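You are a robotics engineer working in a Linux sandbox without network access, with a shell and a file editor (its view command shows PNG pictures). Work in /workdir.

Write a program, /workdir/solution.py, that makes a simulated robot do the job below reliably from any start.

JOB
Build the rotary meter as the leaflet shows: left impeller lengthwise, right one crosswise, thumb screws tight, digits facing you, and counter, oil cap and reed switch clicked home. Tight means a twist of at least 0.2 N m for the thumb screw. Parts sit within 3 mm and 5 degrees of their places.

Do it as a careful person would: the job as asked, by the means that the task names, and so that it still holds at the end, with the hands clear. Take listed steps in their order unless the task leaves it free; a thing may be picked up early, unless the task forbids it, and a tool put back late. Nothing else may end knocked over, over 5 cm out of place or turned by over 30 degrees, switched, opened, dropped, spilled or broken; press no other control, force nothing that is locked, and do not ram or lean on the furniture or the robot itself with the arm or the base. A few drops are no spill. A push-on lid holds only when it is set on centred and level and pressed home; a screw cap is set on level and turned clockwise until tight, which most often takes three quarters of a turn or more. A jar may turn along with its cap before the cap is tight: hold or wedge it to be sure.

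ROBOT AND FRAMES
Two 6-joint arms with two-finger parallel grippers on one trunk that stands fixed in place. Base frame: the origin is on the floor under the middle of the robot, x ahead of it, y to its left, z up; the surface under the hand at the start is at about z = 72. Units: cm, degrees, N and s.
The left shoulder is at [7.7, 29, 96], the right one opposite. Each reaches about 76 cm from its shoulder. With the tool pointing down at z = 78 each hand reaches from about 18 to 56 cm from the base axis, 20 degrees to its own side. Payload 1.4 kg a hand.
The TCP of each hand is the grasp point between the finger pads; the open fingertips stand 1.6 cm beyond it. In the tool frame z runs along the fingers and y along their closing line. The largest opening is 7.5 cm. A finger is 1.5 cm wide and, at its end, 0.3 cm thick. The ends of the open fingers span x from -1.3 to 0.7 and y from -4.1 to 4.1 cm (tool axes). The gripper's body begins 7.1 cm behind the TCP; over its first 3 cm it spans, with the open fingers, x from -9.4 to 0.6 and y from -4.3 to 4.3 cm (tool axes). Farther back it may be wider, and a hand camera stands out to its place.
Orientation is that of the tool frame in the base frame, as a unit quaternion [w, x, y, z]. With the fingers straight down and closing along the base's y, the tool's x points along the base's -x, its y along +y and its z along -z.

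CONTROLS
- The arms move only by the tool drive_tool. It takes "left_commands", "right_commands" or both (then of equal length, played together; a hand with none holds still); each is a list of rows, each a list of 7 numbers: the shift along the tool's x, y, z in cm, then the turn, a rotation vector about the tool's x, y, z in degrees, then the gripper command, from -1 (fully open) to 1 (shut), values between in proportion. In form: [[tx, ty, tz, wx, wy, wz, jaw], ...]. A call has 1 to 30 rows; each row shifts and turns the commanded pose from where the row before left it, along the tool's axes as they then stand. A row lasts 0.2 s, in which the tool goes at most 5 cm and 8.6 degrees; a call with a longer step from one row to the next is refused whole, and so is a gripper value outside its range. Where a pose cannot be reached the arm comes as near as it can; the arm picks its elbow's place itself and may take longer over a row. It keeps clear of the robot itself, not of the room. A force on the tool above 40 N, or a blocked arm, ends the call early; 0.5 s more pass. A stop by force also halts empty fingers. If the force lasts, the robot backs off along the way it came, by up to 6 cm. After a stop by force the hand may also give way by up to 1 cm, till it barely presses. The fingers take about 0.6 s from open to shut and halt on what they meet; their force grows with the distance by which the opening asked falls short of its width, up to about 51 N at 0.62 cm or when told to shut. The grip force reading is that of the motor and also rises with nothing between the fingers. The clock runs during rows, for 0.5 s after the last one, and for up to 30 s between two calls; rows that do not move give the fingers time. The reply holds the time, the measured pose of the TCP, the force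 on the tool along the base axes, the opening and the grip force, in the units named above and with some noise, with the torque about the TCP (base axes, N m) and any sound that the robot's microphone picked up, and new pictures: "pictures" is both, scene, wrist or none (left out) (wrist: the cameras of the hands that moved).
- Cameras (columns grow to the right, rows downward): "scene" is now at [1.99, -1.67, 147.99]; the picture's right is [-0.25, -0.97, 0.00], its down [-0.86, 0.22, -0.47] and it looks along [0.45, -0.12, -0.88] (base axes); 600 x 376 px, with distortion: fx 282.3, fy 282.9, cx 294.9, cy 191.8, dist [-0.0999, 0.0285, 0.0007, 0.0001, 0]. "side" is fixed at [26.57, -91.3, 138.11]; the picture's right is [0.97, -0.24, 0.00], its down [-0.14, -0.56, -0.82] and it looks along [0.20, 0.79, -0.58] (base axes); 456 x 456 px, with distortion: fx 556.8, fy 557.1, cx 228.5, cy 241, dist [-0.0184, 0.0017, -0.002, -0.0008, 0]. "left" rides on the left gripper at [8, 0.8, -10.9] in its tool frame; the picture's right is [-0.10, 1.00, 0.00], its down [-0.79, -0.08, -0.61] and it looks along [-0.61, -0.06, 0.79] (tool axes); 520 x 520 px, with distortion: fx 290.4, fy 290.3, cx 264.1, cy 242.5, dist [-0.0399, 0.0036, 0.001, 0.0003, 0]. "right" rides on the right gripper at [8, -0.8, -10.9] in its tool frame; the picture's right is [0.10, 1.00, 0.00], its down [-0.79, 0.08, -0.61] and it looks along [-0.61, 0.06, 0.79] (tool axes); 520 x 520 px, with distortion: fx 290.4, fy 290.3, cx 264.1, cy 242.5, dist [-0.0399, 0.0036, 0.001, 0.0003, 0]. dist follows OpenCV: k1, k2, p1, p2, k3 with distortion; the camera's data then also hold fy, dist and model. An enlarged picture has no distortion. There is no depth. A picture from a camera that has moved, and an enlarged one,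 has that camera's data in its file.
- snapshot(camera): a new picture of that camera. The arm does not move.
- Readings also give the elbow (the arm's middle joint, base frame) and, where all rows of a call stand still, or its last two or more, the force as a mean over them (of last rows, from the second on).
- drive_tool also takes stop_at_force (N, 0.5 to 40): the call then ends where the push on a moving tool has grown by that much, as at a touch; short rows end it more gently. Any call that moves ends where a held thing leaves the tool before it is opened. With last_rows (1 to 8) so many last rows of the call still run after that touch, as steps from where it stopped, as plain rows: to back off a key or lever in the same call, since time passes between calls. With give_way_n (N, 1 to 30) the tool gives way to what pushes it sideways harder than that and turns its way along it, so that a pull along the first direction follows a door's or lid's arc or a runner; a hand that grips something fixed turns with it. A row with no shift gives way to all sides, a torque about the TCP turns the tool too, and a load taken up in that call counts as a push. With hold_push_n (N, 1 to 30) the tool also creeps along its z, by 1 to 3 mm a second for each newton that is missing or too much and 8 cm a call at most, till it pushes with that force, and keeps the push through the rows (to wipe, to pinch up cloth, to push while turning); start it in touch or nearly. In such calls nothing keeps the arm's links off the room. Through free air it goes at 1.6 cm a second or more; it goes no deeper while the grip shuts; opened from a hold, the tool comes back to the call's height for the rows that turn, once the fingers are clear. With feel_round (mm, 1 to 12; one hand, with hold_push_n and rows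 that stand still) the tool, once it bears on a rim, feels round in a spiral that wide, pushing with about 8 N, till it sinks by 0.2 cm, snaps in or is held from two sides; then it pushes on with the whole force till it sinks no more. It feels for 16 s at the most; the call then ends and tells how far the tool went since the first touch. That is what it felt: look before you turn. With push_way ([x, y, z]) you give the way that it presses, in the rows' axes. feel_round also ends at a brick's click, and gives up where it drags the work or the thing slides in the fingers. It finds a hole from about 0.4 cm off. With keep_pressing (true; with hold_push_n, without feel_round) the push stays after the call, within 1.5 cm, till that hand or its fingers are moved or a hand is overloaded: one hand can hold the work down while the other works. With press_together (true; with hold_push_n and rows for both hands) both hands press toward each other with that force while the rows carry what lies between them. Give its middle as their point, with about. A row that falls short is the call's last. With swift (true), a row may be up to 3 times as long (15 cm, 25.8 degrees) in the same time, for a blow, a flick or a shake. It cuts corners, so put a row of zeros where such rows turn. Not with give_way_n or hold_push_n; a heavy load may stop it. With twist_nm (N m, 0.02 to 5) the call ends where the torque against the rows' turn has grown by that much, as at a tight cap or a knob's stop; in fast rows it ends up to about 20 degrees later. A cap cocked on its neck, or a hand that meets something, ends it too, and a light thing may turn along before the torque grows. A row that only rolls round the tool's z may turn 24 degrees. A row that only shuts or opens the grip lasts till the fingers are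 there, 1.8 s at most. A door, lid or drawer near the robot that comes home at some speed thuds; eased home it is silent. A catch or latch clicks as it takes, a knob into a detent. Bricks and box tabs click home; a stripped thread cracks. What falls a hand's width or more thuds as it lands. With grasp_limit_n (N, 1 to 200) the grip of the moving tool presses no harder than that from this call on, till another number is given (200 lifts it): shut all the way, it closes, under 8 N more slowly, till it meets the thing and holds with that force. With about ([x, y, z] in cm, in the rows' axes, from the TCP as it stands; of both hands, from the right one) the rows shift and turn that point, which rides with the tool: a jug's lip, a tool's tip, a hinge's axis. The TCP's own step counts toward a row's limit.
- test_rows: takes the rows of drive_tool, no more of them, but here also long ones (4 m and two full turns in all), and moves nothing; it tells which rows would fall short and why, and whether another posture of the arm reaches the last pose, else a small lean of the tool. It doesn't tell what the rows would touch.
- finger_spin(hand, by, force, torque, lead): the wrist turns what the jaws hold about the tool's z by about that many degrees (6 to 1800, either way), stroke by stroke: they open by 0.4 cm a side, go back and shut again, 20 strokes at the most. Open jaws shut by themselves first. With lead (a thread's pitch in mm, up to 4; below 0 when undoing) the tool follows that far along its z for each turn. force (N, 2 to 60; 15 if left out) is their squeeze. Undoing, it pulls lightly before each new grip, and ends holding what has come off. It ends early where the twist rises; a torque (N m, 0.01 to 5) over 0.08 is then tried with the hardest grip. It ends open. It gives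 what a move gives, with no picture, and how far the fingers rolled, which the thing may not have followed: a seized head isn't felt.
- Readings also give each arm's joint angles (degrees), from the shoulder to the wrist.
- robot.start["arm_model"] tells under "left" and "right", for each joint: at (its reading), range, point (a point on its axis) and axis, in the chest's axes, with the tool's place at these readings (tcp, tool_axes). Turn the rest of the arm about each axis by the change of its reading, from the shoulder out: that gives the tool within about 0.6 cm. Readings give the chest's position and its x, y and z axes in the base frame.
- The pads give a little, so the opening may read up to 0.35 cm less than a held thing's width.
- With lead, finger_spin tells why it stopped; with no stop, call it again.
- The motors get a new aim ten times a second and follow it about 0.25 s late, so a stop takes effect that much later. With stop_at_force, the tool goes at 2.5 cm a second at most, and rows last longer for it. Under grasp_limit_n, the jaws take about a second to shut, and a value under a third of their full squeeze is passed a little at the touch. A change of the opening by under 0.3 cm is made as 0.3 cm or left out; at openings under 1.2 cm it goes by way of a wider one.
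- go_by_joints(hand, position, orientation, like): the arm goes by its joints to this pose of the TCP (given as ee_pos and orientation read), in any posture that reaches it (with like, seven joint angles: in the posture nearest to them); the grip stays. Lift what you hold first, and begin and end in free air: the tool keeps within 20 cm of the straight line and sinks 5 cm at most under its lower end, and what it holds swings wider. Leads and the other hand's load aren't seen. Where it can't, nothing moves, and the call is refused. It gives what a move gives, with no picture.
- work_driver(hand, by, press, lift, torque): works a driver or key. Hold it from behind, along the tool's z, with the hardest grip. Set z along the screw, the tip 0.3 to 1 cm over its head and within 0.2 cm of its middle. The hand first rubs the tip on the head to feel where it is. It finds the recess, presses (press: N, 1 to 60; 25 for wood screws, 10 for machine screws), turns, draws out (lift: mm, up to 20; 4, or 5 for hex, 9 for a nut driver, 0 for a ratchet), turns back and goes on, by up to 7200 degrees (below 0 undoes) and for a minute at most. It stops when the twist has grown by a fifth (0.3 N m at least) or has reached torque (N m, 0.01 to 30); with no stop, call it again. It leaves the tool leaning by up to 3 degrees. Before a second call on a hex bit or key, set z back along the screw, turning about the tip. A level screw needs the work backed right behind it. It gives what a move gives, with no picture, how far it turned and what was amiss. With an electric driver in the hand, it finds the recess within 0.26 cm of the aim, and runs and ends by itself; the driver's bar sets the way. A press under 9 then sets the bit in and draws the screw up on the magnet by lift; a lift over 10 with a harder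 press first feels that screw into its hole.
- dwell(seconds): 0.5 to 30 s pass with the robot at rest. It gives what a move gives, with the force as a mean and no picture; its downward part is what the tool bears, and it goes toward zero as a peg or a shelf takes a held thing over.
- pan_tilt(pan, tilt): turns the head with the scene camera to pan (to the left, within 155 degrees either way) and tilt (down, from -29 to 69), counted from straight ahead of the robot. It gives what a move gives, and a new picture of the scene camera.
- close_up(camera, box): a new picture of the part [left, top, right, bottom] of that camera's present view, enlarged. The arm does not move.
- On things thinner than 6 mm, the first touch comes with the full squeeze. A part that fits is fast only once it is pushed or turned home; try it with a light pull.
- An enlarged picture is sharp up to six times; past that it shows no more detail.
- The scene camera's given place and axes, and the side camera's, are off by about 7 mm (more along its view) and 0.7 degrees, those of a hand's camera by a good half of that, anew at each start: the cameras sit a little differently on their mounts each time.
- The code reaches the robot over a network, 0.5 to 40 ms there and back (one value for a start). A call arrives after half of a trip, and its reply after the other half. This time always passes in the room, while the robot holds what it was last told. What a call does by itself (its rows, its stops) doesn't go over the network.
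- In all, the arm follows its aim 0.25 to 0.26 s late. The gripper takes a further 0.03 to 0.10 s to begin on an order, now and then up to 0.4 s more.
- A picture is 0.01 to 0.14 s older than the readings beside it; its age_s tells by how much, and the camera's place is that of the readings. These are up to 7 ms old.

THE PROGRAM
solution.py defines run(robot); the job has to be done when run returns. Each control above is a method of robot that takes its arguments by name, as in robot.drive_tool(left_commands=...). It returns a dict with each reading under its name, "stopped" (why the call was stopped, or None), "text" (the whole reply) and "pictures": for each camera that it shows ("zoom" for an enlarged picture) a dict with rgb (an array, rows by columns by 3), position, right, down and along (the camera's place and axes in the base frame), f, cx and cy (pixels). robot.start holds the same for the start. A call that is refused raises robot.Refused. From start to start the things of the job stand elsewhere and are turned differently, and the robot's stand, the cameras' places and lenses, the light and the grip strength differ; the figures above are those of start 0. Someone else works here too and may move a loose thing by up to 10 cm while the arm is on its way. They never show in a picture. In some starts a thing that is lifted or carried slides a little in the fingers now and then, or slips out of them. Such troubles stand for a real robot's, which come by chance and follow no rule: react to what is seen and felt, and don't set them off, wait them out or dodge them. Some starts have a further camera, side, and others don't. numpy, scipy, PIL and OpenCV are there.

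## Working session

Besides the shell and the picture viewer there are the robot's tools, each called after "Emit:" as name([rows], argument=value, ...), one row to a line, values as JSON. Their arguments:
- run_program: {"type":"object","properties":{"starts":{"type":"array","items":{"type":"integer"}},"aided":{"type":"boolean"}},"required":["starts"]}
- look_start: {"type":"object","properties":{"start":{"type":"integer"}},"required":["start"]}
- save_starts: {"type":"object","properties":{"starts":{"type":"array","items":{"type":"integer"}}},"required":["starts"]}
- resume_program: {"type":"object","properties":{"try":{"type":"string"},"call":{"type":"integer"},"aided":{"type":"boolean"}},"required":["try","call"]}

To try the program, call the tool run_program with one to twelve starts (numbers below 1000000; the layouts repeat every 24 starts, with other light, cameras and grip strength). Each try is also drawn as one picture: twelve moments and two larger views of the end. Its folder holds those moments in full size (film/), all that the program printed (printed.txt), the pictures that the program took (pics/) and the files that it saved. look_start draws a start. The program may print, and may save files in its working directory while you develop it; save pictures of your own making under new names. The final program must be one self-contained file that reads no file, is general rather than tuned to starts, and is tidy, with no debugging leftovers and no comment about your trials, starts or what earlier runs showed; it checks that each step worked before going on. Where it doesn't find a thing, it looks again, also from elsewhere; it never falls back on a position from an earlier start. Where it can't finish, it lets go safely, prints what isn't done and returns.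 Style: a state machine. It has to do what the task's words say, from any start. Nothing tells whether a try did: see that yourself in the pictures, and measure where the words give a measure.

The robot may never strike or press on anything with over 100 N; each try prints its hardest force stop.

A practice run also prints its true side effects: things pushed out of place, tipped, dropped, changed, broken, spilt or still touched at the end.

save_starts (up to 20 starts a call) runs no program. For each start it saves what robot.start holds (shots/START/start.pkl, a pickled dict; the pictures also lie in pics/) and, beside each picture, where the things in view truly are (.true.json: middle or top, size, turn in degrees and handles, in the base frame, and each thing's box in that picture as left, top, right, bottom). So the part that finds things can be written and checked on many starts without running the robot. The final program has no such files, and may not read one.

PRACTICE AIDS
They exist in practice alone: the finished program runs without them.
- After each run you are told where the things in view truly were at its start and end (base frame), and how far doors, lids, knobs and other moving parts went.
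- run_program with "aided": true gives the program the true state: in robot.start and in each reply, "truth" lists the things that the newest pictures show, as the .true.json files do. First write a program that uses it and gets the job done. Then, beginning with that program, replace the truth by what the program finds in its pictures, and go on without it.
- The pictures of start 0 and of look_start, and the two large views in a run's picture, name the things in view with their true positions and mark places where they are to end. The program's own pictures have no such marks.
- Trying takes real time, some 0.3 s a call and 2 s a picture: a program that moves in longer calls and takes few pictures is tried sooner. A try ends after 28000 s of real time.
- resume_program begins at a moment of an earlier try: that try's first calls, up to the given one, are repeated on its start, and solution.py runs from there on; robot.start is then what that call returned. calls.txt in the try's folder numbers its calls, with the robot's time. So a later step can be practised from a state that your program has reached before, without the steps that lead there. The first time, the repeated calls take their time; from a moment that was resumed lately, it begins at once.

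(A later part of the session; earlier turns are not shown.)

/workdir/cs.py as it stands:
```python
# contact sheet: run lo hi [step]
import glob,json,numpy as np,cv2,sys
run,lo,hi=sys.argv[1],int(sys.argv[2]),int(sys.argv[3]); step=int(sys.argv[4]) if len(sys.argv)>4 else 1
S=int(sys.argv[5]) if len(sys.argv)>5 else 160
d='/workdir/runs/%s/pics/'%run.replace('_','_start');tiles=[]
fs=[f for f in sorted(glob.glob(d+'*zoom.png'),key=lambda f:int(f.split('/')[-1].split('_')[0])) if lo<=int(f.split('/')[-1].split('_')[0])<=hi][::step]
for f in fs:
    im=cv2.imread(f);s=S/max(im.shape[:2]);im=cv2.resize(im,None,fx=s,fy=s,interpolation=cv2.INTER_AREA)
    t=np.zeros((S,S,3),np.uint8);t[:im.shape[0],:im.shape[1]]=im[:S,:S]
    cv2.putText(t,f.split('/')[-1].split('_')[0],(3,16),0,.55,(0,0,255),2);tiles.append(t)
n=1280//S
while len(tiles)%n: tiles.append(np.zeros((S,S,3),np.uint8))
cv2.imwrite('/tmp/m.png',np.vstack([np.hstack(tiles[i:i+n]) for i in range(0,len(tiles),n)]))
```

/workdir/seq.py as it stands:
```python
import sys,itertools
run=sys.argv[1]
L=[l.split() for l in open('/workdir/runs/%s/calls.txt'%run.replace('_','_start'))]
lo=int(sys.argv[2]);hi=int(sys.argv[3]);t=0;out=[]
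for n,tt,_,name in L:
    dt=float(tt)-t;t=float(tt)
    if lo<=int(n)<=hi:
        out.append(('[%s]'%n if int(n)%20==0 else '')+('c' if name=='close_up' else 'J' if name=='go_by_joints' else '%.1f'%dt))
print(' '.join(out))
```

View /workdir/ends036.png

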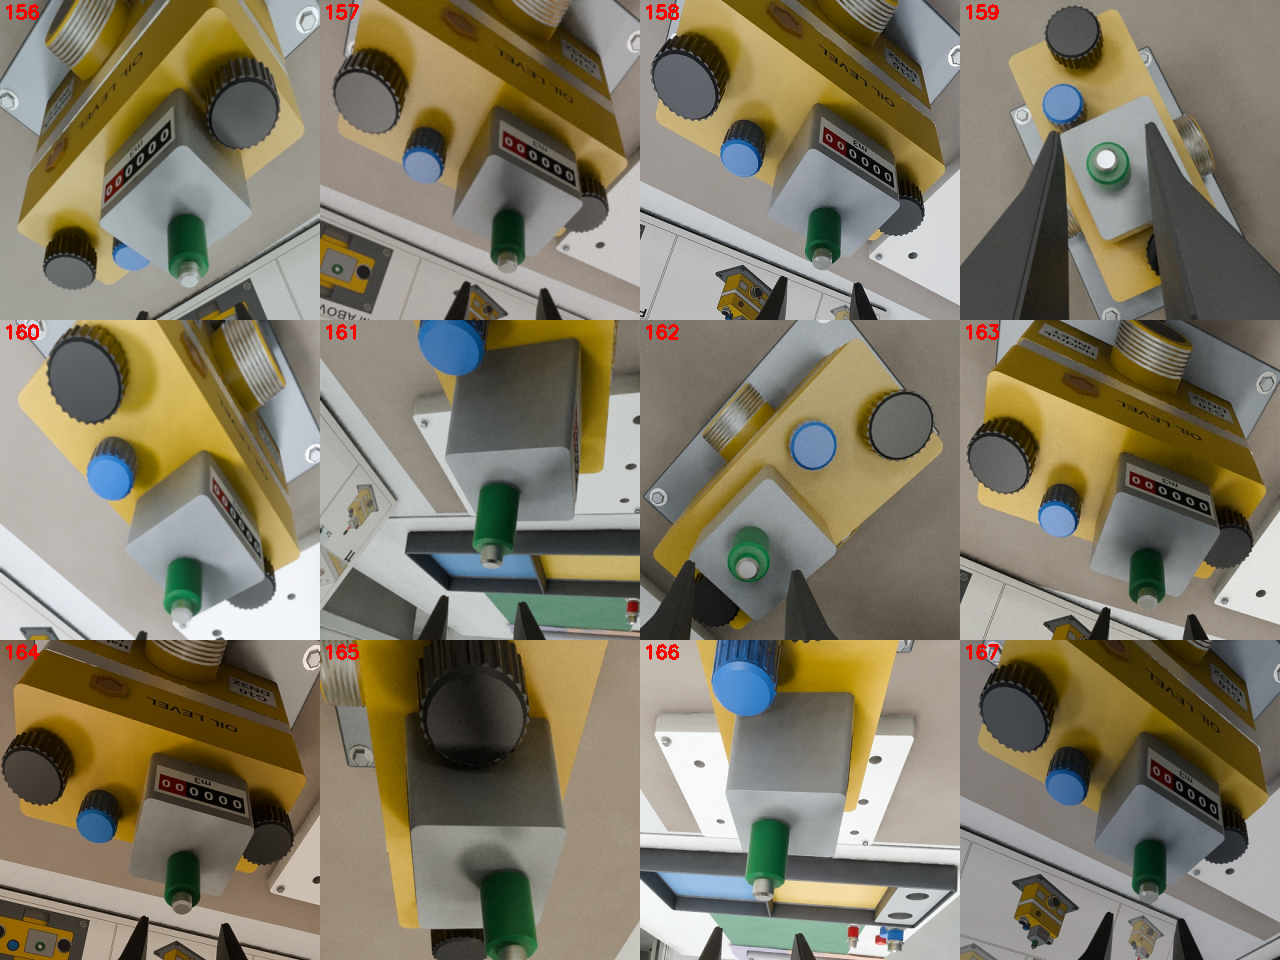

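Emit:
run_program(starts=[168,169,170,171,172,173,174,175,176,177,178,179])

```text
start 168: the program ran to its end; ended at 1490 s after 732 calls; force stops 0; side effects: none; picture: runs/037_start168/film.png
truly, at the start (base frame, cm): impeller middle [55.5, 15.0, 77.6], turned -65.0 degrees; dowel pin middle [41.5, 16.0, 74.2], turned -90.0 degrees; ball bearing middle [64.5, 17.8, 72.6], turned -167.0 degrees; timing gear middle [28.4, -3.6, 72.7], turned 30.0 degrees; impeller middle [55.5, 6.0, 77.6], turned -125.0 degrees; dowel pin middle [41.5, 10.5, 74.2], turned -90.0 degrees; ball bearing middle [28.6, 16.5, 72.6], turned 9.0 degrees; timing gear middle [34.8, 16.7, 72.7], turned -134.0 degrees; head plate middle [52.8, -30.2, 72.7], turned -105.0 degrees; magnet coupling middle [56.5, 0.0, 72.6], turned -107.0 degrees; gear cover middle [38.9, -30.9, 74.4], turned 86.0 degrees; thumb screw middle [48.1, 14.8, 76.6], turned -90.0 degrees; thumb screw middle [48.4, 1.4, 73.5], turned 74.0 degrees; oil cap middle [29.6, -14.9, 72.9], turned 25.0 degrees; counter middle [30.8, -41.9, 73.8], turned -8.0 degrees; reed switch middle [40.5, 1.7, 74.0], turned -144.0 degrees
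truly, at the end (base frame, cm): impeller middle [46.5, -8.9, 77.7], turned -91.0 degrees; dowel pin middle [48.3, -15.1, 78.5], turned -101.0 degrees; ball bearing middle [46.5, -12.1, 79.1], turned -180.0 degrees; timing gear middle [46.5, -8.9, 80.4], turned 82.0 degrees; impeller middle [46.5, -12.1, 77.7], turned -179.0 degrees; dowel pin middle [48.3, -5.9, 78.5], turned -148.0 degrees; ball bearing middle [46.5, -8.9, 79.1], turned -54.0 degrees; timing gear middle [46.5, -12.2, 80.4], turned -115.0 degrees; head plate middle [46.6, -10.5, 78.6], turned -90.0 degrees; magnet coupling middle [46.5, -8.9, 81.7], turned -88.0 degrees; gear cover middle [46.5, -10.6, 81.7], turned -91.0 degrees; thumb screw middle [46.1, -5.2, 81.1], turned -130.0 degrees; thumb screw middle [46.1, -15.8, 81.1], turned 49.0 degrees; oil cap middle [47.8, -13.1, 84.2], turned 10.0 degrees; counter middle [46.5, -9.0, 85.1], turned -91.0 degrees; reed switch middle [47.1, -9.0, 87.7], turned -164.0 degrees
Setback: the left ball bearing does not sit right
Setback: the gear cover is not where it was seen
Setback: the thumb screw has to be taken anew

start 169: the program ran to its end; ended at 1492 s after 734 calls; force stops 0; side effects: none; picture: runs/037_start169/film.png
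truly, at the start (base frame, cm): impeller middle [70.3, 3.5, 73.1], turned 110.0 degrees; dowel pin middle [46.5, 6.0, 74.2], turned -90.0 degrees; ball bearing middle [35.5, -20.8, 72.6], turned 26.0 degrees; timing gear middle [37.6, -14.4, 72.7], turned 39.0 degrees; impeller middle [63.4, -15.0, 73.1], turned 16.0 degrees; dowel pin middle [46.5, 0.5, 74.2], turned -90.0 degrees; ball bearing middle [34.1, -26.0, 72.6], turned 32.0 degrees; timing gear middle [61.1, -25.7, 72.7], turned -54.0 degrees; head plate middle [49.6, -43.2, 72.7], turned 78.0 degrees; magnet coupling middle [39.7, 0.8, 72.6], turned 57.0 degrees; gear cover middle [43.5, -25.9, 74.5], turned 99.0 degrees; thumb screw middle [53.1, 4.8, 76.6], turned -90.0 degrees; thumb screw middle [52.6, -9.8, 72.8], turned -70.0 degrees; oil cap middle [32.1, -31.6, 72.9], turned -141.0 degrees; counter middle [39.4, -44.4, 73.8], turned 164.0 degrees; reed switch middle [41.3, -7.6, 74.0], turned 81.0 degrees
truly, at the end (base frame, cm): impeller middle [51.5, -22.1, 77.7], turned -180.0 degrees; dowel pin middle [53.3, -25.1, 78.5], turned -138.0 degrees; ball bearing middle [51.5, -18.9, 79.1], turned -44.0 degrees; timing gear middle [51.5, -18.9, 80.4], turned -106.0 degrees; impeller middle [51.5, -18.9, 77.7], turned 90.0 degrees; dowel pin middle [53.3, -15.9, 78.5], turned -95.0 degrees; ball bearing middle [51.5, -22.1, 79.1], turned -79.0 degrees; timing gear middle [51.5, -22.1, 80.4], turned -8.0 degrees; head plate middle [51.5, -20.4, 78.6], turned -90.0 degrees; magnet coupling middle [51.5, -18.9, 81.7], turned 36.0 degrees; gear cover middle [51.5, -20.5, 81.7], turned -90.0 degrees; thumb screw middle [51.1, -15.2, 81.1], turned -159.0 degrees; thumb screw middle [51.1, -25.8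, 81.1], turned -45.0 degrees; oil cap middle [52.8, -23.0, 84.2], turned 29.0 degrees; counter middle [51.5, -18.9, 85.1], turned -90.0 degrees; reed switch middle [52.1, -18.9, 87.7], turned 78.0 degrees
Setback: the impeller has to be taken anew
Setback: the left ball bearing does not sit right
Setback: the thumb screw has to be taken anew
Setback: the counter is not where it was seen

start 170: the program ran to its end; ended at 1596 s after 758 calls; force stops 0; side effects: none; picture: runs/037_start170/film.png
truly, at the start (base frame, cm): impeller middle [71.7, 19.9, 76.7], turned 28.0 degrees; dowel pin middle [41.5, 21.0, 74.2], turned -90.0 degrees; ball bearing middle [28.6, 8.1, 72.6], turned -109.0 degrees; timing gear middle [28.5, -6.3, 72.7], turned -12.0 degrees; impeller middle [56.1, 0.7, 73.1], turned 176.0 degrees; dowel pin middle [41.5, 15.5, 74.2], turned -90.0 degrees; ball bearing middle [46.8, -16.9, 72.6], turned 0.0 degrees; timing gear middle [30.0, -32.0, 72.7], turned 89.0 degrees; head plate middle [55.4, -28.1, 72.7], turned -123.0 degrees; magnet coupling middle [29.8, 13.8, 72.6], turned -100.0 degrees; gear cover middle [56.4, -12.1, 74.4], turned 66.0 degrees; thumb screw middle [49.0, 23.6, 73.9], turned -144.0 degrees; thumb screw middle [48.1, 10.8, 76.6], turned -90.0 degrees; oil cap middle [35.1, -4.5, 72.9], turned -117.0 degrees; counter middle [35.5, -22.3, 73.8], turned -135.0 degrees; reed switch middle [37.8, 6.1, 74.0], turned -3.0 degrees
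truly, at the end (base frame, cm): impeller middle [46.5, -3.9, 77.7], turned 89.0 degrees; dowel pin middle [48.3, -10.1, 78.5], turned -124.0 degrees; ball bearing middle [46.5, -3.9, 79.1], turned -178.0 degrees; timing gear middle [46.5, -7.1, 80.4], turned -133.0 degrees; impeller middle [46.5, -7.1, 77.7], turned 0.0 degrees; dowel pin middle [48.3, -0.9, 78.5], turned -148.0 degrees; ball bearing middle [46.5, -7.1, 79.1], turned 0.0 degrees; timing gear middle [46.5, -3.9, 80.4], turned 167.0 degrees; head plate middle [46.5, -5.5, 78.6], turned -90.0 degrees; magnet coupling middle [46.5, -3.9, 81.7], turned -133.0 degrees; gear cover middle [46.4, -5.5, 81.7], turned -90.0 degrees; thumb screw middle [46.1, -10.8, 81.1], turned 107.0 degrees; thumb screw middle [46.1, -0.2, 81.1], turned -112.0 degrees; oil cap middle [47.7, -8.0, 84.2], turned -114.0 degrees; counter middle [46.4, -3.9, 85.1], turned -91.0 degrees; reed switch middle [47.0, -3.9, 87.7], turned -14.0 degrees
Setback: the impeller lies a little differently
Setback: the impeller has to be taken anew
Setback: the gear cover has to be taken anew

start 171: the program ran to its end; ended at 1459 s after 717 calls; force stops 0; side effects: none; picture: runs/037_start171/film.png
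truly, at the start (base frame, cm): impeller middle [65.5, 10.0, 77.6], turned -65.0 degrees; dowel pin middle [51.5, 11.0, 74.2], turned -90.0 degrees; ball bearing middle [41.7, -2.4, 72.6], turned -57.0 degrees; timing gear middle [38.2, 10.6, 72.7], turned 27.0 degrees; impeller middle [63.9, -9.4, 73.1], turned -180.0 degrees; dowel pin middle [51.5, 5.5, 74.2], turned -90.0 degrees; ball bearing middle [37.9, -7.3, 72.6], turned 30.0 degrees; timing gear middle [41.6, -12.7, 72.7], turned -14.0 degrees; head plate middle [64.7, -38.4, 72.7], turned -50.0 degrees; magnet coupling middle [37.7, -27.8, 72.6], turned 167.0 degrees; gear cover middle [47.3, -27.0, 74.5], turned 71.0 degrees; thumb screw middle [58.1, 9.8, 76.6], turned -90.0 degrees; thumb screw middle [58.1, 0.8, 76.6], turned -90.0 degrees; oil cap middle [36.8, -23.4, 72.9], turned -10.0 degrees; counter middle [49.5, -42.1, 73.8], turned -127.0 degrees; reed switch middle [47.0, -6.0, 74.0], turned 90.0 degrees
truly, at the end (base frame, cm): impeller middle [56.5, -13.9, 77.7], turned -90.0 degrees; dowel pin middle [58.3, -20.1, 78.5], turned -88.0 degrees; ball bearing middle [56.5, -13.9, 79.1], turned -90.0 degrees; timing gear middle [56.5, -17.1, 80.4], turned 52.0 degrees; impeller middle [56.5, -17.1, 77.7], turned 0.0 degrees; dowel pin middle [58.3, -10.9, 78.5], turned -120.0 degrees; ball bearing middle [56.5, -17.1, 79.1], turned -77.0 degrees; timing gear middle [56.5, -13.9, 80.4], turned 68.0 degrees; head plate middle [56.5, -15.5, 78.6], turned -90.0 degrees; magnet coupling middle [56.5, -13.9, 81.7], turned -124.0 degrees; gear cover middle [56.5, -15.5, 81.7], turned -90.0 degrees; thumb screw middle [56.1, -20.8, 81.1], turned -128.0 degrees; thumb screw middle [56.1, -10.2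, 81.1], turned -135.0 degrees; oil cap middle [57.8, -18.0, 84.2], turned -18.0 degrees; counter middle [56.5, -13.9, 85.1], turned -90.0 degrees; reed switch middle [57.1, -13.9, 87.7], turned 108.0 degrees
Setback: the impeller has to be taken anew
Setback: the head plate has to be taken anew
Setback: the right ball bearing does not sit right
Setback: the gear cover has to be taken anew

start 172: the program ran to its end; ended at 1508 s after 716 calls; force stops 0; side effects: none; picture: runs/037_start172/film.png
truly, at the start (base frame, cm): impeller middle [60.5, 5.0, 77.6], turned -65.0 degrees; dowel pin middle [46.5, 6.0, 74.2], turned -90.0 degrees; ball bearing middle [32.6, -11.8, 72.6], turned 92.0 degrees; timing gear middle [41.2, -23.9, 72.7], turned 60.0 degrees; impeller middle [61.8, -12.1, 76.7], turned 76.0 degrees; dowel pin middle [46.5, 0.5, 74.2], turned -90.0 degrees; ball bearing middle [35.2, -19.7, 72.6], turned -167.0 degrees; timing gear middle [50.9, -32.6, 72.7], turned 127.0 degrees; head plate middle [62.3, -28.1, 72.7], turned -108.0 degrees; magnet coupling middle [40.2, -13.1, 72.6], turned 121.0 degrees; gear cover middle [56.1, -44.6, 74.4], turned -81.0 degrees; thumb screw middle [53.1, 4.8, 76.6], turned -90.0 degrees; thumb screw middle [52.6, -9.3, 72.8], turned 95.0 degrees; oil cap middle [39.1, -35.6, 72.9], turned -68.0 degrees; counter middle [44.8, -39.1, 73.8], turned 172.0 degrees; reed switch middle [44.3, -13.3, 74.0], turned -175.0 degrees
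truly, at the end (base frame, cm): impeller middle [51.5, -22.1, 77.7], turned -1.0 degrees; dowel pin middle [53.3, -25.1, 78.5], turned -101.0 degrees; ball bearing middle [51.5, -18.9, 79.1], turned 30.0 degrees; timing gear middle [51.5, -18.9, 80.4], turned 15.0 degrees; impeller middle [51.5, -18.9, 77.7], turned 90.0 degrees; dowel pin middle [53.3, -15.9, 78.5], turned -91.0 degrees; ball bearing middle [51.6, -22.1, 79.1], turned 122.0 degrees; timing gear middle [51.6, -22.1, 80.4], turned 104.0 degrees; head plate middle [51.6, -20.5, 78.6], turned -90.0 degrees; magnet coupling middle [51.5, -18.9, 81.7], turned 135.0 degrees; gear cover middle [51.6, -20.4, 81.7], turned -90.0 degrees; thumb screw middle [51.1, -15.2, 81.1], turned -179.0 degrees; thumb screw middle [51.1, -25.8, 81.1], turned 74.0 degrees; oil cap middle [52.9, -22.9, 84.2], turned -40.0 degrees; counter middle [51.6, -18.8, 85.1], turned -90.0 degrees; reed switch middle [52.2, -18.8, 87.7], turned -174.0 degrees
Setback: the head plate is not where it was seen
Setback: the head plate had to be turned round first
Setback: the thumb screw has to be taken anew

start 173: the program ran to its end; ended at 1529 s after 739 calls; force stops 0; side effects: none; picture: runs/037_start173/film.png
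truly, at the start (base frame, cm): impeller middle [55.5, 20.0, 77.6], turned -65.0 degrees; dowel pin middle [41.5, 21.0, 74.2], turned -90.0 degrees; ball bearing middle [28.5, 6.1, 72.6], turned 143.0 degrees; timing gear middle [26.8, -1.6, 72.7], turned 135.0 degrees; impeller middle [49.8, 5.2, 76.7], turned -62.0 degrees; dowel pin middle [41.5, 15.5, 74.2], turned -90.0 degrees; ball bearing middle [38.9, 2.1, 72.6], turned -33.0 degrees; timing gear middle [33.7, 0.4, 72.7], turned 57.0 degrees; head plate middle [65.6, -33.2, 72.7], turned -178.0 degrees; magnet coupling middle [48.7, -17.8, 72.6], turned 103.0 degrees; gear cover middle [40.9, -27.6, 74.4], turned -129.0 degrees; thumb screw middle [48.1, 19.8, 76.6], turned -90.0 degrees; thumb screw middle [48.1, 10.8, 76.6], turned -90.0 degrees; oil cap middle [35.0, -15.3, 72.9], turned -88.0 degrees; counter middle [28.5, -21.5, 73.8], turned -77.0 degrees; reed switch middle [44.3, 4.1, 74.0], turned 83.0 degrees
truly, at the end (base frame, cm): impeller middle [46.5, -7.1, 77.7], turned 0.0 degrees; dowel pin middle [48.3, -10.2, 78.5], turned -127.0 degrees; ball bearing middle [46.5, -3.9, 79.1], turned 73.0 degrees; timing gear middle [46.5, -7.2, 80.4], turned 4.0 degrees; impeller middle [46.5, -3.9, 77.7], turned -91.0 degrees; dowel pin middle [48.3, -0.9, 78.5], turned -147.0 degrees; ball bearing middle [46.5, -7.2, 79.1], turned 27.0 degrees; timing gear middle [46.5, -3.9, 80.4], turned 16.0 degrees; head plate middle [46.5, -5.6, 78.6], turned -90.0 degrees; magnet coupling middle [46.5, -3.9, 81.7], turned 35.0 degrees; gear cover middle [46.5, -5.5, 81.7], turned -90.0 degrees; thumb screw middle [46.1, -0.2, 81.1], turned -100.0 degrees; thumb screw middle [46.1, -10.8, 81.1], turned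 -177.0 degrees; oil cap middle [47.8, -8.0, 84.2], turned -88.0 degrees; counter middle [46.5, -3.9, 85.1], turned -91.0 degrees; reed switch middle [47.1, -3.9, 87.7], turned 160.0 degrees
Setback: the right arm was stopped: stopped in row 15 (right hand): the held thing left the tool; the commanded pose is now the measured one

start 174: the program ran to its end; ended at 1503 s after 745 calls; force stops 0; side effects: none; picture: runs/037_start174/film.png
truly, at the start (base frame, cm): impeller middle [50.5, 15.0, 77.6], turned -65.0 degrees; dowel pin middle [36.5, 16.0, 74.2], turned -90.0 degrees; ball bearing middle [29.3, -9.1, 72.6], turned 19.0 degrees; timing gear middle [53.5, -17.3, 72.7], turned -22.0 degrees; impeller middle [50.5, 6.0, 77.6], turned -125.0 degrees; dowel pin middle [36.5, 10.5, 74.2], turned -90.0 degrees; ball bearing middle [23.0, -11.6, 72.6], turned -69.0 degrees; timing gear middle [30.7, 4.0, 72.7], turned 96.0 degrees; head plate middle [48.5, -32.6, 72.7], turned 95.0 degrees; magnet coupling middle [22.6, 1.4, 72.6], turned -122.0 degrees; gear cover middle [39.3, -30.9, 74.4], turned -90.0 degrees; thumb screw middle [43.1, 14.8, 76.6], turned -90.0 degrees; thumb screw middle [54.8, -3.1, 72.8], turned -54.0 degrees; oil cap middle [24.1, -18.9, 72.9], turned 56.0 degrees; counter middle [24.7, -37.3, 73.8], turned -13.0 degrees; reed switch middle [36.3, -4.9, 74.1], turned -148.0 degrees
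truly, at the end (base frame, cm): impeller middle [41.5, -8.9, 77.7], turned -90.0 degrees; dowel pin middle [43.3, -15.1, 78.5], turned -57.0 degrees; ball bearing middle [41.5, -8.9, 79.1], turned -36.0 degrees; timing gear middle [41.5, -12.1, 80.4], turned -4.0 degrees; impeller middle [41.5, -12.1, 77.7], turned -180.0 degrees; dowel pin middle [43.3, -5.9, 78.5], turned -127.0 degrees; ball bearing middle [41.5, -12.1, 79.1], turned -178.0 degrees; timing gear middle [41.5, -8.9, 80.4], turned 128.0 degrees; head plate middle [41.5, -10.4, 78.6], turned -91.0 degrees; magnet coupling middle [41.5, -8.9, 81.7], turned -36.0 degrees; gear cover middle [41.5, -10.4, 81.7], turned -90.0 degrees; thumb screw middle [41.1, -5.2, 81.1], turned -145.0 degrees; thumb screw middle [41.1, -15.8, 81.1], turned 57.0 degrees; oil cap middle [42.7, -13.0, 84.2], turned 57.0 degrees; counter middle [41.5, -8.8, 85.1], turned -91.0 degrees; reed switch middle [42.1, -8.9, 87.7], turned 153.0 degrees
Setback: the left ball bearing does not sit right
Setback: the thumb screw has to be taken anew
Setback: the right arm was stopped: stopped in row 16 (right hand): the held thing left the tool; the commanded pose is now the measured one

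start 175: the program ran to its end; ended at 1461 s after 733 calls; force stops 0; side effects: none; picture: runs/037_start175/film.png
truly, at the start (base frame, cm): impeller middle [55.5, 15.0, 77.6], turned -65.0 degrees; dowel pin middle [41.5, 16.0, 74.2], turned -90.0 degrees; ball bearing middle [35.3, -12.9, 72.6], turned 168.0 degrees; timing gear middle [36.1, -26.2, 72.7], turned 78.0 degrees; impeller middle [54.2, 0.4, 76.7], turned 45.0 degrees; dowel pin middle [41.5, 10.5, 74.2], turned -90.0 degrees; ball bearing middle [27.5, -16.0, 72.6], turned -105.0 degrees; timing gear middle [32.7, 10.7, 72.7], turned 142.0 degrees; head plate middle [53.4, -23.7, 72.8], turned 88.0 degrees; magnet coupling middle [40.3, -11.6, 72.7], turned 2.0 degrees; gear cover middle [44.9, -36.2, 74.4], turned -87.0 degrees; thumb screw middle [48.1, 14.8, 76.6], turned -90.0 degrees; thumb screw middle [48.1, 5.8, 76.6], turned -90.0 degrees; oil cap middle [30.2, -21.4, 72.9], turned 69.0 degrees; counter middle [33.5, -35.9, 73.8], turned -138.0 degrees; reed switch middle [32.6, -5.5, 74.0], turned 91.0 degrees
truly, at the end (base frame, cm): impeller middle [46.5, -8.9, 77.7], turned -91.0 degrees; dowel pin middle [48.3, -15.1, 78.5], turned -101.0 degrees; ball bearing middle [46.5, -8.9, 79.1], turned 98.0 degrees; timing gear middle [46.5, -8.9, 80.4], turned -133.0 degrees; impeller middle [46.5, -12.1, 77.7], turned 1.0 degrees; dowel pin middle [48.3, -5.9, 78.5], turned -101.0 degrees; ball bearing middle [46.5, -12.1, 79.1], turned 179.0 degrees; timing gear middle [46.5, -12.1, 80.4], turned 105.0 degrees; head plate middle [46.5, -10.5, 78.6], turned -90.0 degrees; magnet coupling middle [46.5, -8.9, 81.7], turned -24.0 degrees; gear cover middle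 [46.5, -10.5, 81.7], turned -90.0 degrees; thumb screw middle [46.1, -5.2, 81.1], turned -107.0 degrees; thumb screw middle [46.1, -15.8, 81.1], turned -131.0 degrees; oil cap middle [47.8, -13.0, 84.2], turned 54.0 degrees; counter middle [46.5, -8.9, 85.1], turned -90.0 degrees; reed switch middle [47.1, -8.9, 87.7], turned 39.0 degrees
Setback: the right ball bearing does not sit right
Setback: the right arm was stopped: stopped in row 17 (right hand): the held thing left the tool; the commanded pose is now the measured one
Setback: the right arm was stopped: stopped in row 23 (right hand): the held thing left the tool; the commanded pose is now the measured one

start 176: the program ran to its end; ended at 1740 s after 803 calls; force stops 0; side effects: none; picture: runs/037_start176/film.png
truly, at the start (base frame, cm): impeller middle [60.5, 10.0, 77.6], turned -65.0 degrees; dowel pin middle [46.5, 11.0, 74.2], turned -90.0 degrees; ball bearing middle [41.1, -6.0, 72.6], turned -93.0 degrees; timing gear middle [58.4, -28.3, 72.7], turned 142.0 degrees; impeller middle [64.6, -7.8, 76.7], turned -41.0 degrees; dowel pin middle [46.5, 5.5, 74.2], turned -90.0 degrees; ball bearing middle [33.7, 5.0, 72.6], turned 116.0 degrees; timing gear middle [40.7, -10.9, 72.7], turned -161.0 degrees; head plate middle [61.0, -40.8, 72.7], turned -124.0 degrees; magnet coupling middle [36.1, -17.3, 72.6], turned 58.0 degrees; gear cover middle [45.3, -39.3, 74.4], turned 66.0 degrees; thumb screw middle [53.1, 9.8, 76.6], turned -90.0 degrees; thumb screw middle [54.9, -2.9, 73.8], turned 35.0 degrees; oil cap middle [44.5, -27.4, 72.9], turned 174.0 degrees; counter middle [34.7, -32.2, 73.8], turned 162.0 degrees; reed switch middle [49.2, -6.5, 72.8], turned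 11.0 degrees
truly, at the end (base frame, cm): impeller middle [51.5, -13.9, 77.7], turned -91.0 degrees; dowel pin middle [53.3, -20.1, 78.5], turned -101.0 degrees; ball bearing middle [51.5, -17.1, 79.1], turned 79.0 degrees; timing gear middle [51.5, -17.1, 80.4], turned -165.0 degrees; impeller middle [51.5, -17.1, 77.7], turned 0.0 degrees; dowel pin middle [53.3, -10.9, 78.5], turned -102.0 degrees; ball bearing middle [51.5, -13.9, 79.1], turned 64.0 degrees; timing gear middle [51.5, -13.9, 80.4], turned -106.0 degrees; head plate middle [51.5, -15.5, 78.6], turned -90.0 degrees; magnet coupling middle [51.5, -13.9, 81.7], turned -42.0 degrees; gear cover middle [51.5, -15.6, 81.7], turned -89.0 degrees; thumb screw middle [51.1, -10.2, 81.1], turned -109.0 degrees; thumb screw middle [51.1, -20.8, 81.1], turned 43.0 degrees; oil cap middle [52.8, -18.1, 84.2], turned -149.0 degrees; counter middle [51.5, -14.0, 85.1], turned -89.0 degrees; reed switch middle [52.1, -14.0, 87.7], turned 3.0 degrees
Setback: the head plate had to be turned round first
Setback: the thumb screw has to be taken anew
Setback: the right arm was stopped: stopped in row 15 (right hand): the held thing left the tool; the commanded pose is now the measured one

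start 177: the program ran to its end; ended at 1370 s after 708 calls; force stops 0; side effects: none; picture: runs/037_start177/film.png
truly, at the start (base frame, cm): impeller middle [28.2, 62.2, 75.0], turned -122.0 degrees; dowel pin middle [25.1, 47.7, 74.2], turned -45.0 degrees; ball bearing middle [34.2, 31.8, 72.6], turned 47.0 degrees; timing gear middle [56.4, 41.6, 72.7], turned 138.0 degrees; impeller middle [42.1, 50.6, 77.6], turned -80.0 degrees; dowel pin middle [29.0, 43.8, 74.2], turned -45.0 degrees; ball bearing middle [25.3, 36.9, 72.6], turned -73.0 degrees; timing gear middle [49.5, 46.8, 72.7], turned 61.0 degrees; head plate middle [66.6, 23.0, 72.7], turned -44.0 degrees; magnet coupling middle [31.2, 18.1, 72.6], turned -135.0 degrees; gear cover middle [47.7, 18.3, 74.5], turned -95.0 degrees; thumb screw middle [30.6, 51.6, 76.6], turned -45.0 degrees; thumb screw middle [37.0, 45.2, 76.6], turned -45.0 degrees; oil cap middle [48.5, 4.6, 72.9], turned -172.0 degrees; counter middle [56.5, 5.5, 73.8], turned -26.0 degrees; reed switch middle [40.5, 33.6, 74.1], turned -177.0 degrees
truly, at the end (base frame, cm): impeller middle [48.5, 31.4, 77.7], turned 45.0 degrees; dowel pin middle [51.9, 30.6, 78.5], turned 105.0 degrees; ball bearing middle [46.3, 33.7, 79.1], turned -163.0 degrees; timing gear middle [48.5, 31.4, 80.4], turned 155.0 degrees; impeller middle [46.3, 33.7, 77.7], turned -45.0 degrees; dowel pin middle [45.4, 37.1, 78.5], turned -153.0 degrees; ball bearing middle [48.5, 31.4, 79.1], turned -102.0 degrees; timing gear middle [46.3, 33.6, 80.4], turned -154.0 degrees; head plate middle [47.5, 32.5, 78.6], turned -45.0 degrees; magnet coupling middle [46.2, 33.6, 81.7], turned -19.0 degrees; gear cover middle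 [47.4, 32.5, 81.7], turned -45.0 degrees; thumb screw middle [50.8, 28.5, 81.1], turned 142.0 degrees; thumb screw middle [43.3, 36.0, 81.1], turned -61.0 degrees; oil cap middle [50.1, 31.7, 84.2], turned 78.0 degrees; counter middle [46.3, 33.6, 85.1], turned -45.0 degrees; reed switch middle [46.7, 34.1, 87.7], turned -173.0 degrees
Setback: the impeller has to be taken anew

start 178: the program ran to its end; ended at 1644 s after 755 calls; force stops 0; side effects: none; picture: runs/037_start178/film.png
truly, at the start (base frame, cm): impeller middle [64.9, 10.4, 73.1], turned 72.0 degrees; dowel pin middle [41.5, 16.0, 74.2], turned -90.0 degrees; ball bearing middle [31.3, -9.7, 72.6], turned -11.0 degrees; timing gear middle [37.3, -10.2, 72.7], turned 104.0 degrees; impeller middle [56.7, -2.8, 73.1], turned 75.0 degrees; dowel pin middle [41.5, 10.5, 74.2], turned -90.0 degrees; ball bearing middle [27.9, 14.8, 72.6], turned -100.0 degrees; timing gear middle [59.0, -17.6, 72.7], turned -4.0 degrees; head plate middle [49.7, -29.5, 72.7], turned -96.0 degrees; magnet coupling middle [30.3, -1.8, 72.6], turned -141.0 degrees; gear cover middle [37.4, -18.9, 74.5], turned -171.0 degrees; thumb screw middle [48.1, 14.8, 76.6], turned -90.0 degrees; thumb screw middle [48.1, 5.8, 76.6], turned -90.0 degrees; oil cap middle [30.1, -27.3, 72.9], turned -72.0 degrees; counter middle [31.3, -35.5, 73.8], turned 59.0 degrees; reed switch middle [60.6, -1.3, 72.7], turned 104.0 degrees
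truly, at the end (base frame, cm): impeller middle [46.5, -12.1, 77.7], turned 180.0 degrees; dowel pin middle [48.3, -15.1, 78.5], turned -79.0 degrees; ball bearing middle [46.5, -8.9, 79.1], turned -70.0 degrees; timing gear middle [46.5, -12.1, 80.4], turned -60.0 degrees; impeller middle [46.5, -8.9, 77.7], turned 90.0 degrees; dowel pin middle [48.3, -5.9, 78.5], turned -104.0 degrees; ball bearing middle [46.5, -12.1, 79.1], turned 157.0 degrees; timing gear middle [46.5, -8.9, 80.4], turned 40.0 degrees; head plate middle [46.4, -10.5, 78.6], turned -90.0 degrees; magnet coupling middle [46.5, -8.9, 81.7], turned 144.0 degrees; gear cover middle [46.5, -10.5, 81.7], turned -90.0 degrees; thumb screw middle [46.1, -5.2, 81.1], turned -115.0 degrees; thumb screw middle [46.1, -15.8, 81.1], turned -138.0 degrees; oil cap middle [47.8, -13.0, 84.2], turned 92.0 degrees; counter middle [46.5, -8.9, 85.1], turned -89.0 degrees; reed switch middle [47.1, -8.9, 87.7], turned 42.0 degrees
Setback: the impeller has to be taken anew
Setback: the impeller has to be taken anew
Setback: the left ball bearing does not sit right
Setback: the right ball bearing does not sit right
Setback: the reed switch has to be taken anew

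start 179: the program ran to its end; ended at 1575 s after 776 calls; force stops 8, the hardest at 45 N; side effects: none; picture: runs/037_start179/film.png
truly, at the start (base frame, cm): impeller middle [55.5, 5.0, 77.6], turned -65.0 degrees; dowel pin middle [41.5, 6.0, 74.2], turned -90.0 degrees; ball bearing middle [33.0, -5.0, 72.6], turned 155.0 degrees; timing gear middle [54.6, -21.9, 72.7], turned 55.0 degrees; impeller middle [55.3, -8.9, 76.7], turned 10.0 degrees; dowel pin middle [41.5, 0.5, 74.2], turned -90.0 degrees; ball bearing middle [33.4, -13.9, 72.6], turned 55.0 degrees; timing gear middle [31.8, -21.6, 72.7], turned 98.0 degrees; head plate middle [48.1, -47.7, 72.7], turned -52.0 degrees; magnet coupling middle [59.8, -14.0, 72.6], turned -119.0 degrees; gear cover middle [42.1, -34.7, 74.4], turned -10.0 degrees; thumb screw middle [48.1, 4.8, 76.6], turned -90.0 degrees; thumb screw middle [34.7, -15.4, 72.8], turned 69.0 degrees; oil cap middle [29.1, -33.9, 72.9], turned 149.0 degrees; counter middle [32.2, -49.4, 73.8], turned -112.0 degrees; reed switch middle [40.5, -19.5, 74.0], turned -118.0 degrees
truly, at the end (base frame, cm): impeller middle [46.5, -22.1, 77.7], turned 0.0 degrees; dowel pin middle [48.3, -25.1, 78.5], turned -61.0 degrees; ball bearing middle [46.5, -18.9, 79.1], turned 88.0 degrees; timing gear middle [46.6, -22.1, 80.4], turned 124.0 degrees; impeller middle [46.5, -18.9, 77.7], turned 91.0 degrees; dowel pin middle [48.3, -15.9, 78.5], turned -150.0 degrees; ball bearing middle [46.6, -22.1, 79.1], turned 4.0 degrees; timing gear middle [46.5, -18.9, 80.4], turned 130.0 degrees; head plate middle [46.5, -20.5, 78.6], turned -90.0 degrees; magnet coupling middle [46.5, -18.9, 81.7], turned 172.0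 degrees; gear cover middle [46.5, -20.6, 81.7], turned -90.0 degrees; thumb screw middle [46.1, -15.2, 81.1], turned -161.0 degrees; thumb screw middle [46.1, -25.8, 81.1], turned 31.0 degrees; oil cap middle [47.8, -23.1, 84.2], turned 165.0 degrees; counter middle [46.5, -19.0, 85.1], turned -90.0 degrees; reed switch middle [40.5, -19.5, 74.0], turned -118.0 degrees
Setback: the fingers do not get down to the ball bearing
Setback: no hand gets at the ball bearing
Setback: the ball bearing has to be taken anew
Setback: the right arm was stopped: stopped in row 7 (right hand): the force on the tool passed its limit at 43 N (the readings are from after the stop); the commanded pose is now the measured one
Setback: the right arm was stopped: stopped in row 13 (right hand): the force on the tool passed its limit at 42 N (the readings are from after the stop); the commanded pose is now the measured one
Setback: the right arm was stopped: stopped in row 9 (right hand): the force on the tool passed its limit at 40 N (the readings are from after the stop); the commanded pose is now the measured one
Setback: the right arm was stopped: stopped in row 11 (right hand): the force on the tool passed its limit at 45 N (the readings are from after the stop); the commanded pose is now the measured one
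Setback: the right arm was stopped: stopped in row 12 (right hand): the force on the tool passed its limit at 44 N (the readings are from after the stop); the commanded pose is now the measured one
Setback: the right arm was stopped: stopped in row 13 (right hand): the force on the tool passed its limit at 44 N (the readings are from after the stop); the commanded pose is now the measured one
Setback: the right arm was stopped: stopped in row 14 (right hand): the force on the tool passed its limit at 43 N (the readings are from after the stop); the commanded pose is now the measured one
Setback: the right arm was stopped: stopped in row 12 (right hand): the force on the tool passed its limit at 44 N (the readings are from after the stop); the commanded pose is now the measured one
Not done: reed switch
```

```bash
cd /workdir; python3 seq.py 037_179 640 800; ./py cs.py 037_179 735 900 1 213; ls runs/037_start179/film; ls runs/037_start179/pics | tail -3
```

```text
[640]1.9 1.6 2.5 c c J 6.5 2.8 c 4.0 c 1.8 1.5 1.8 3.7 c 4.8 c c 2.0 [660]c c 1.5 1.3 1.4 c c 2.1 2.0 1.3 1.6 2.1 c c J 6.5 1.2 c 3.3 c [680]1.7 c 1.7 c 1.5 4.2 2.2 c 1.7 1.4 1.4 1.4 1.4 c 1.7 1.4 1.3 1.4 c 1.6 [700]1.4 1.3 2.2 1.9 1.5 J 3.3 J 3.5 c 2.9 c 3.7 1.6 J 2.3 J 3.1 c 3.3 [720]c 1.6 c 1.6 1.3 c 1.6 4.1 2.3 1.5 J 3.0 J 3.4 c 3.0 c 3.3 1.6 J [740]2.3 J 2.9 c 2.9 c 3.4 1.5 J 2.4 J 3.0 c 3.1 c 3.7 1.6 J 2.4 J [760]2.9 c 3.0 c 3.9 1.5 J 2.3 J 2.7 c 2.9 c 3.5 1.6 J 5.4
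00_0s.png
01_79s.png
02_120s.png
03_170s.png
04_239s.png
05_349s.png
06_562s.png
07_777s.png
08_1017s.png
09_1198s.png
10_1402s.png
11_1575s.png
826_zoom.png
828_zoom.json
828_zoom.png
```

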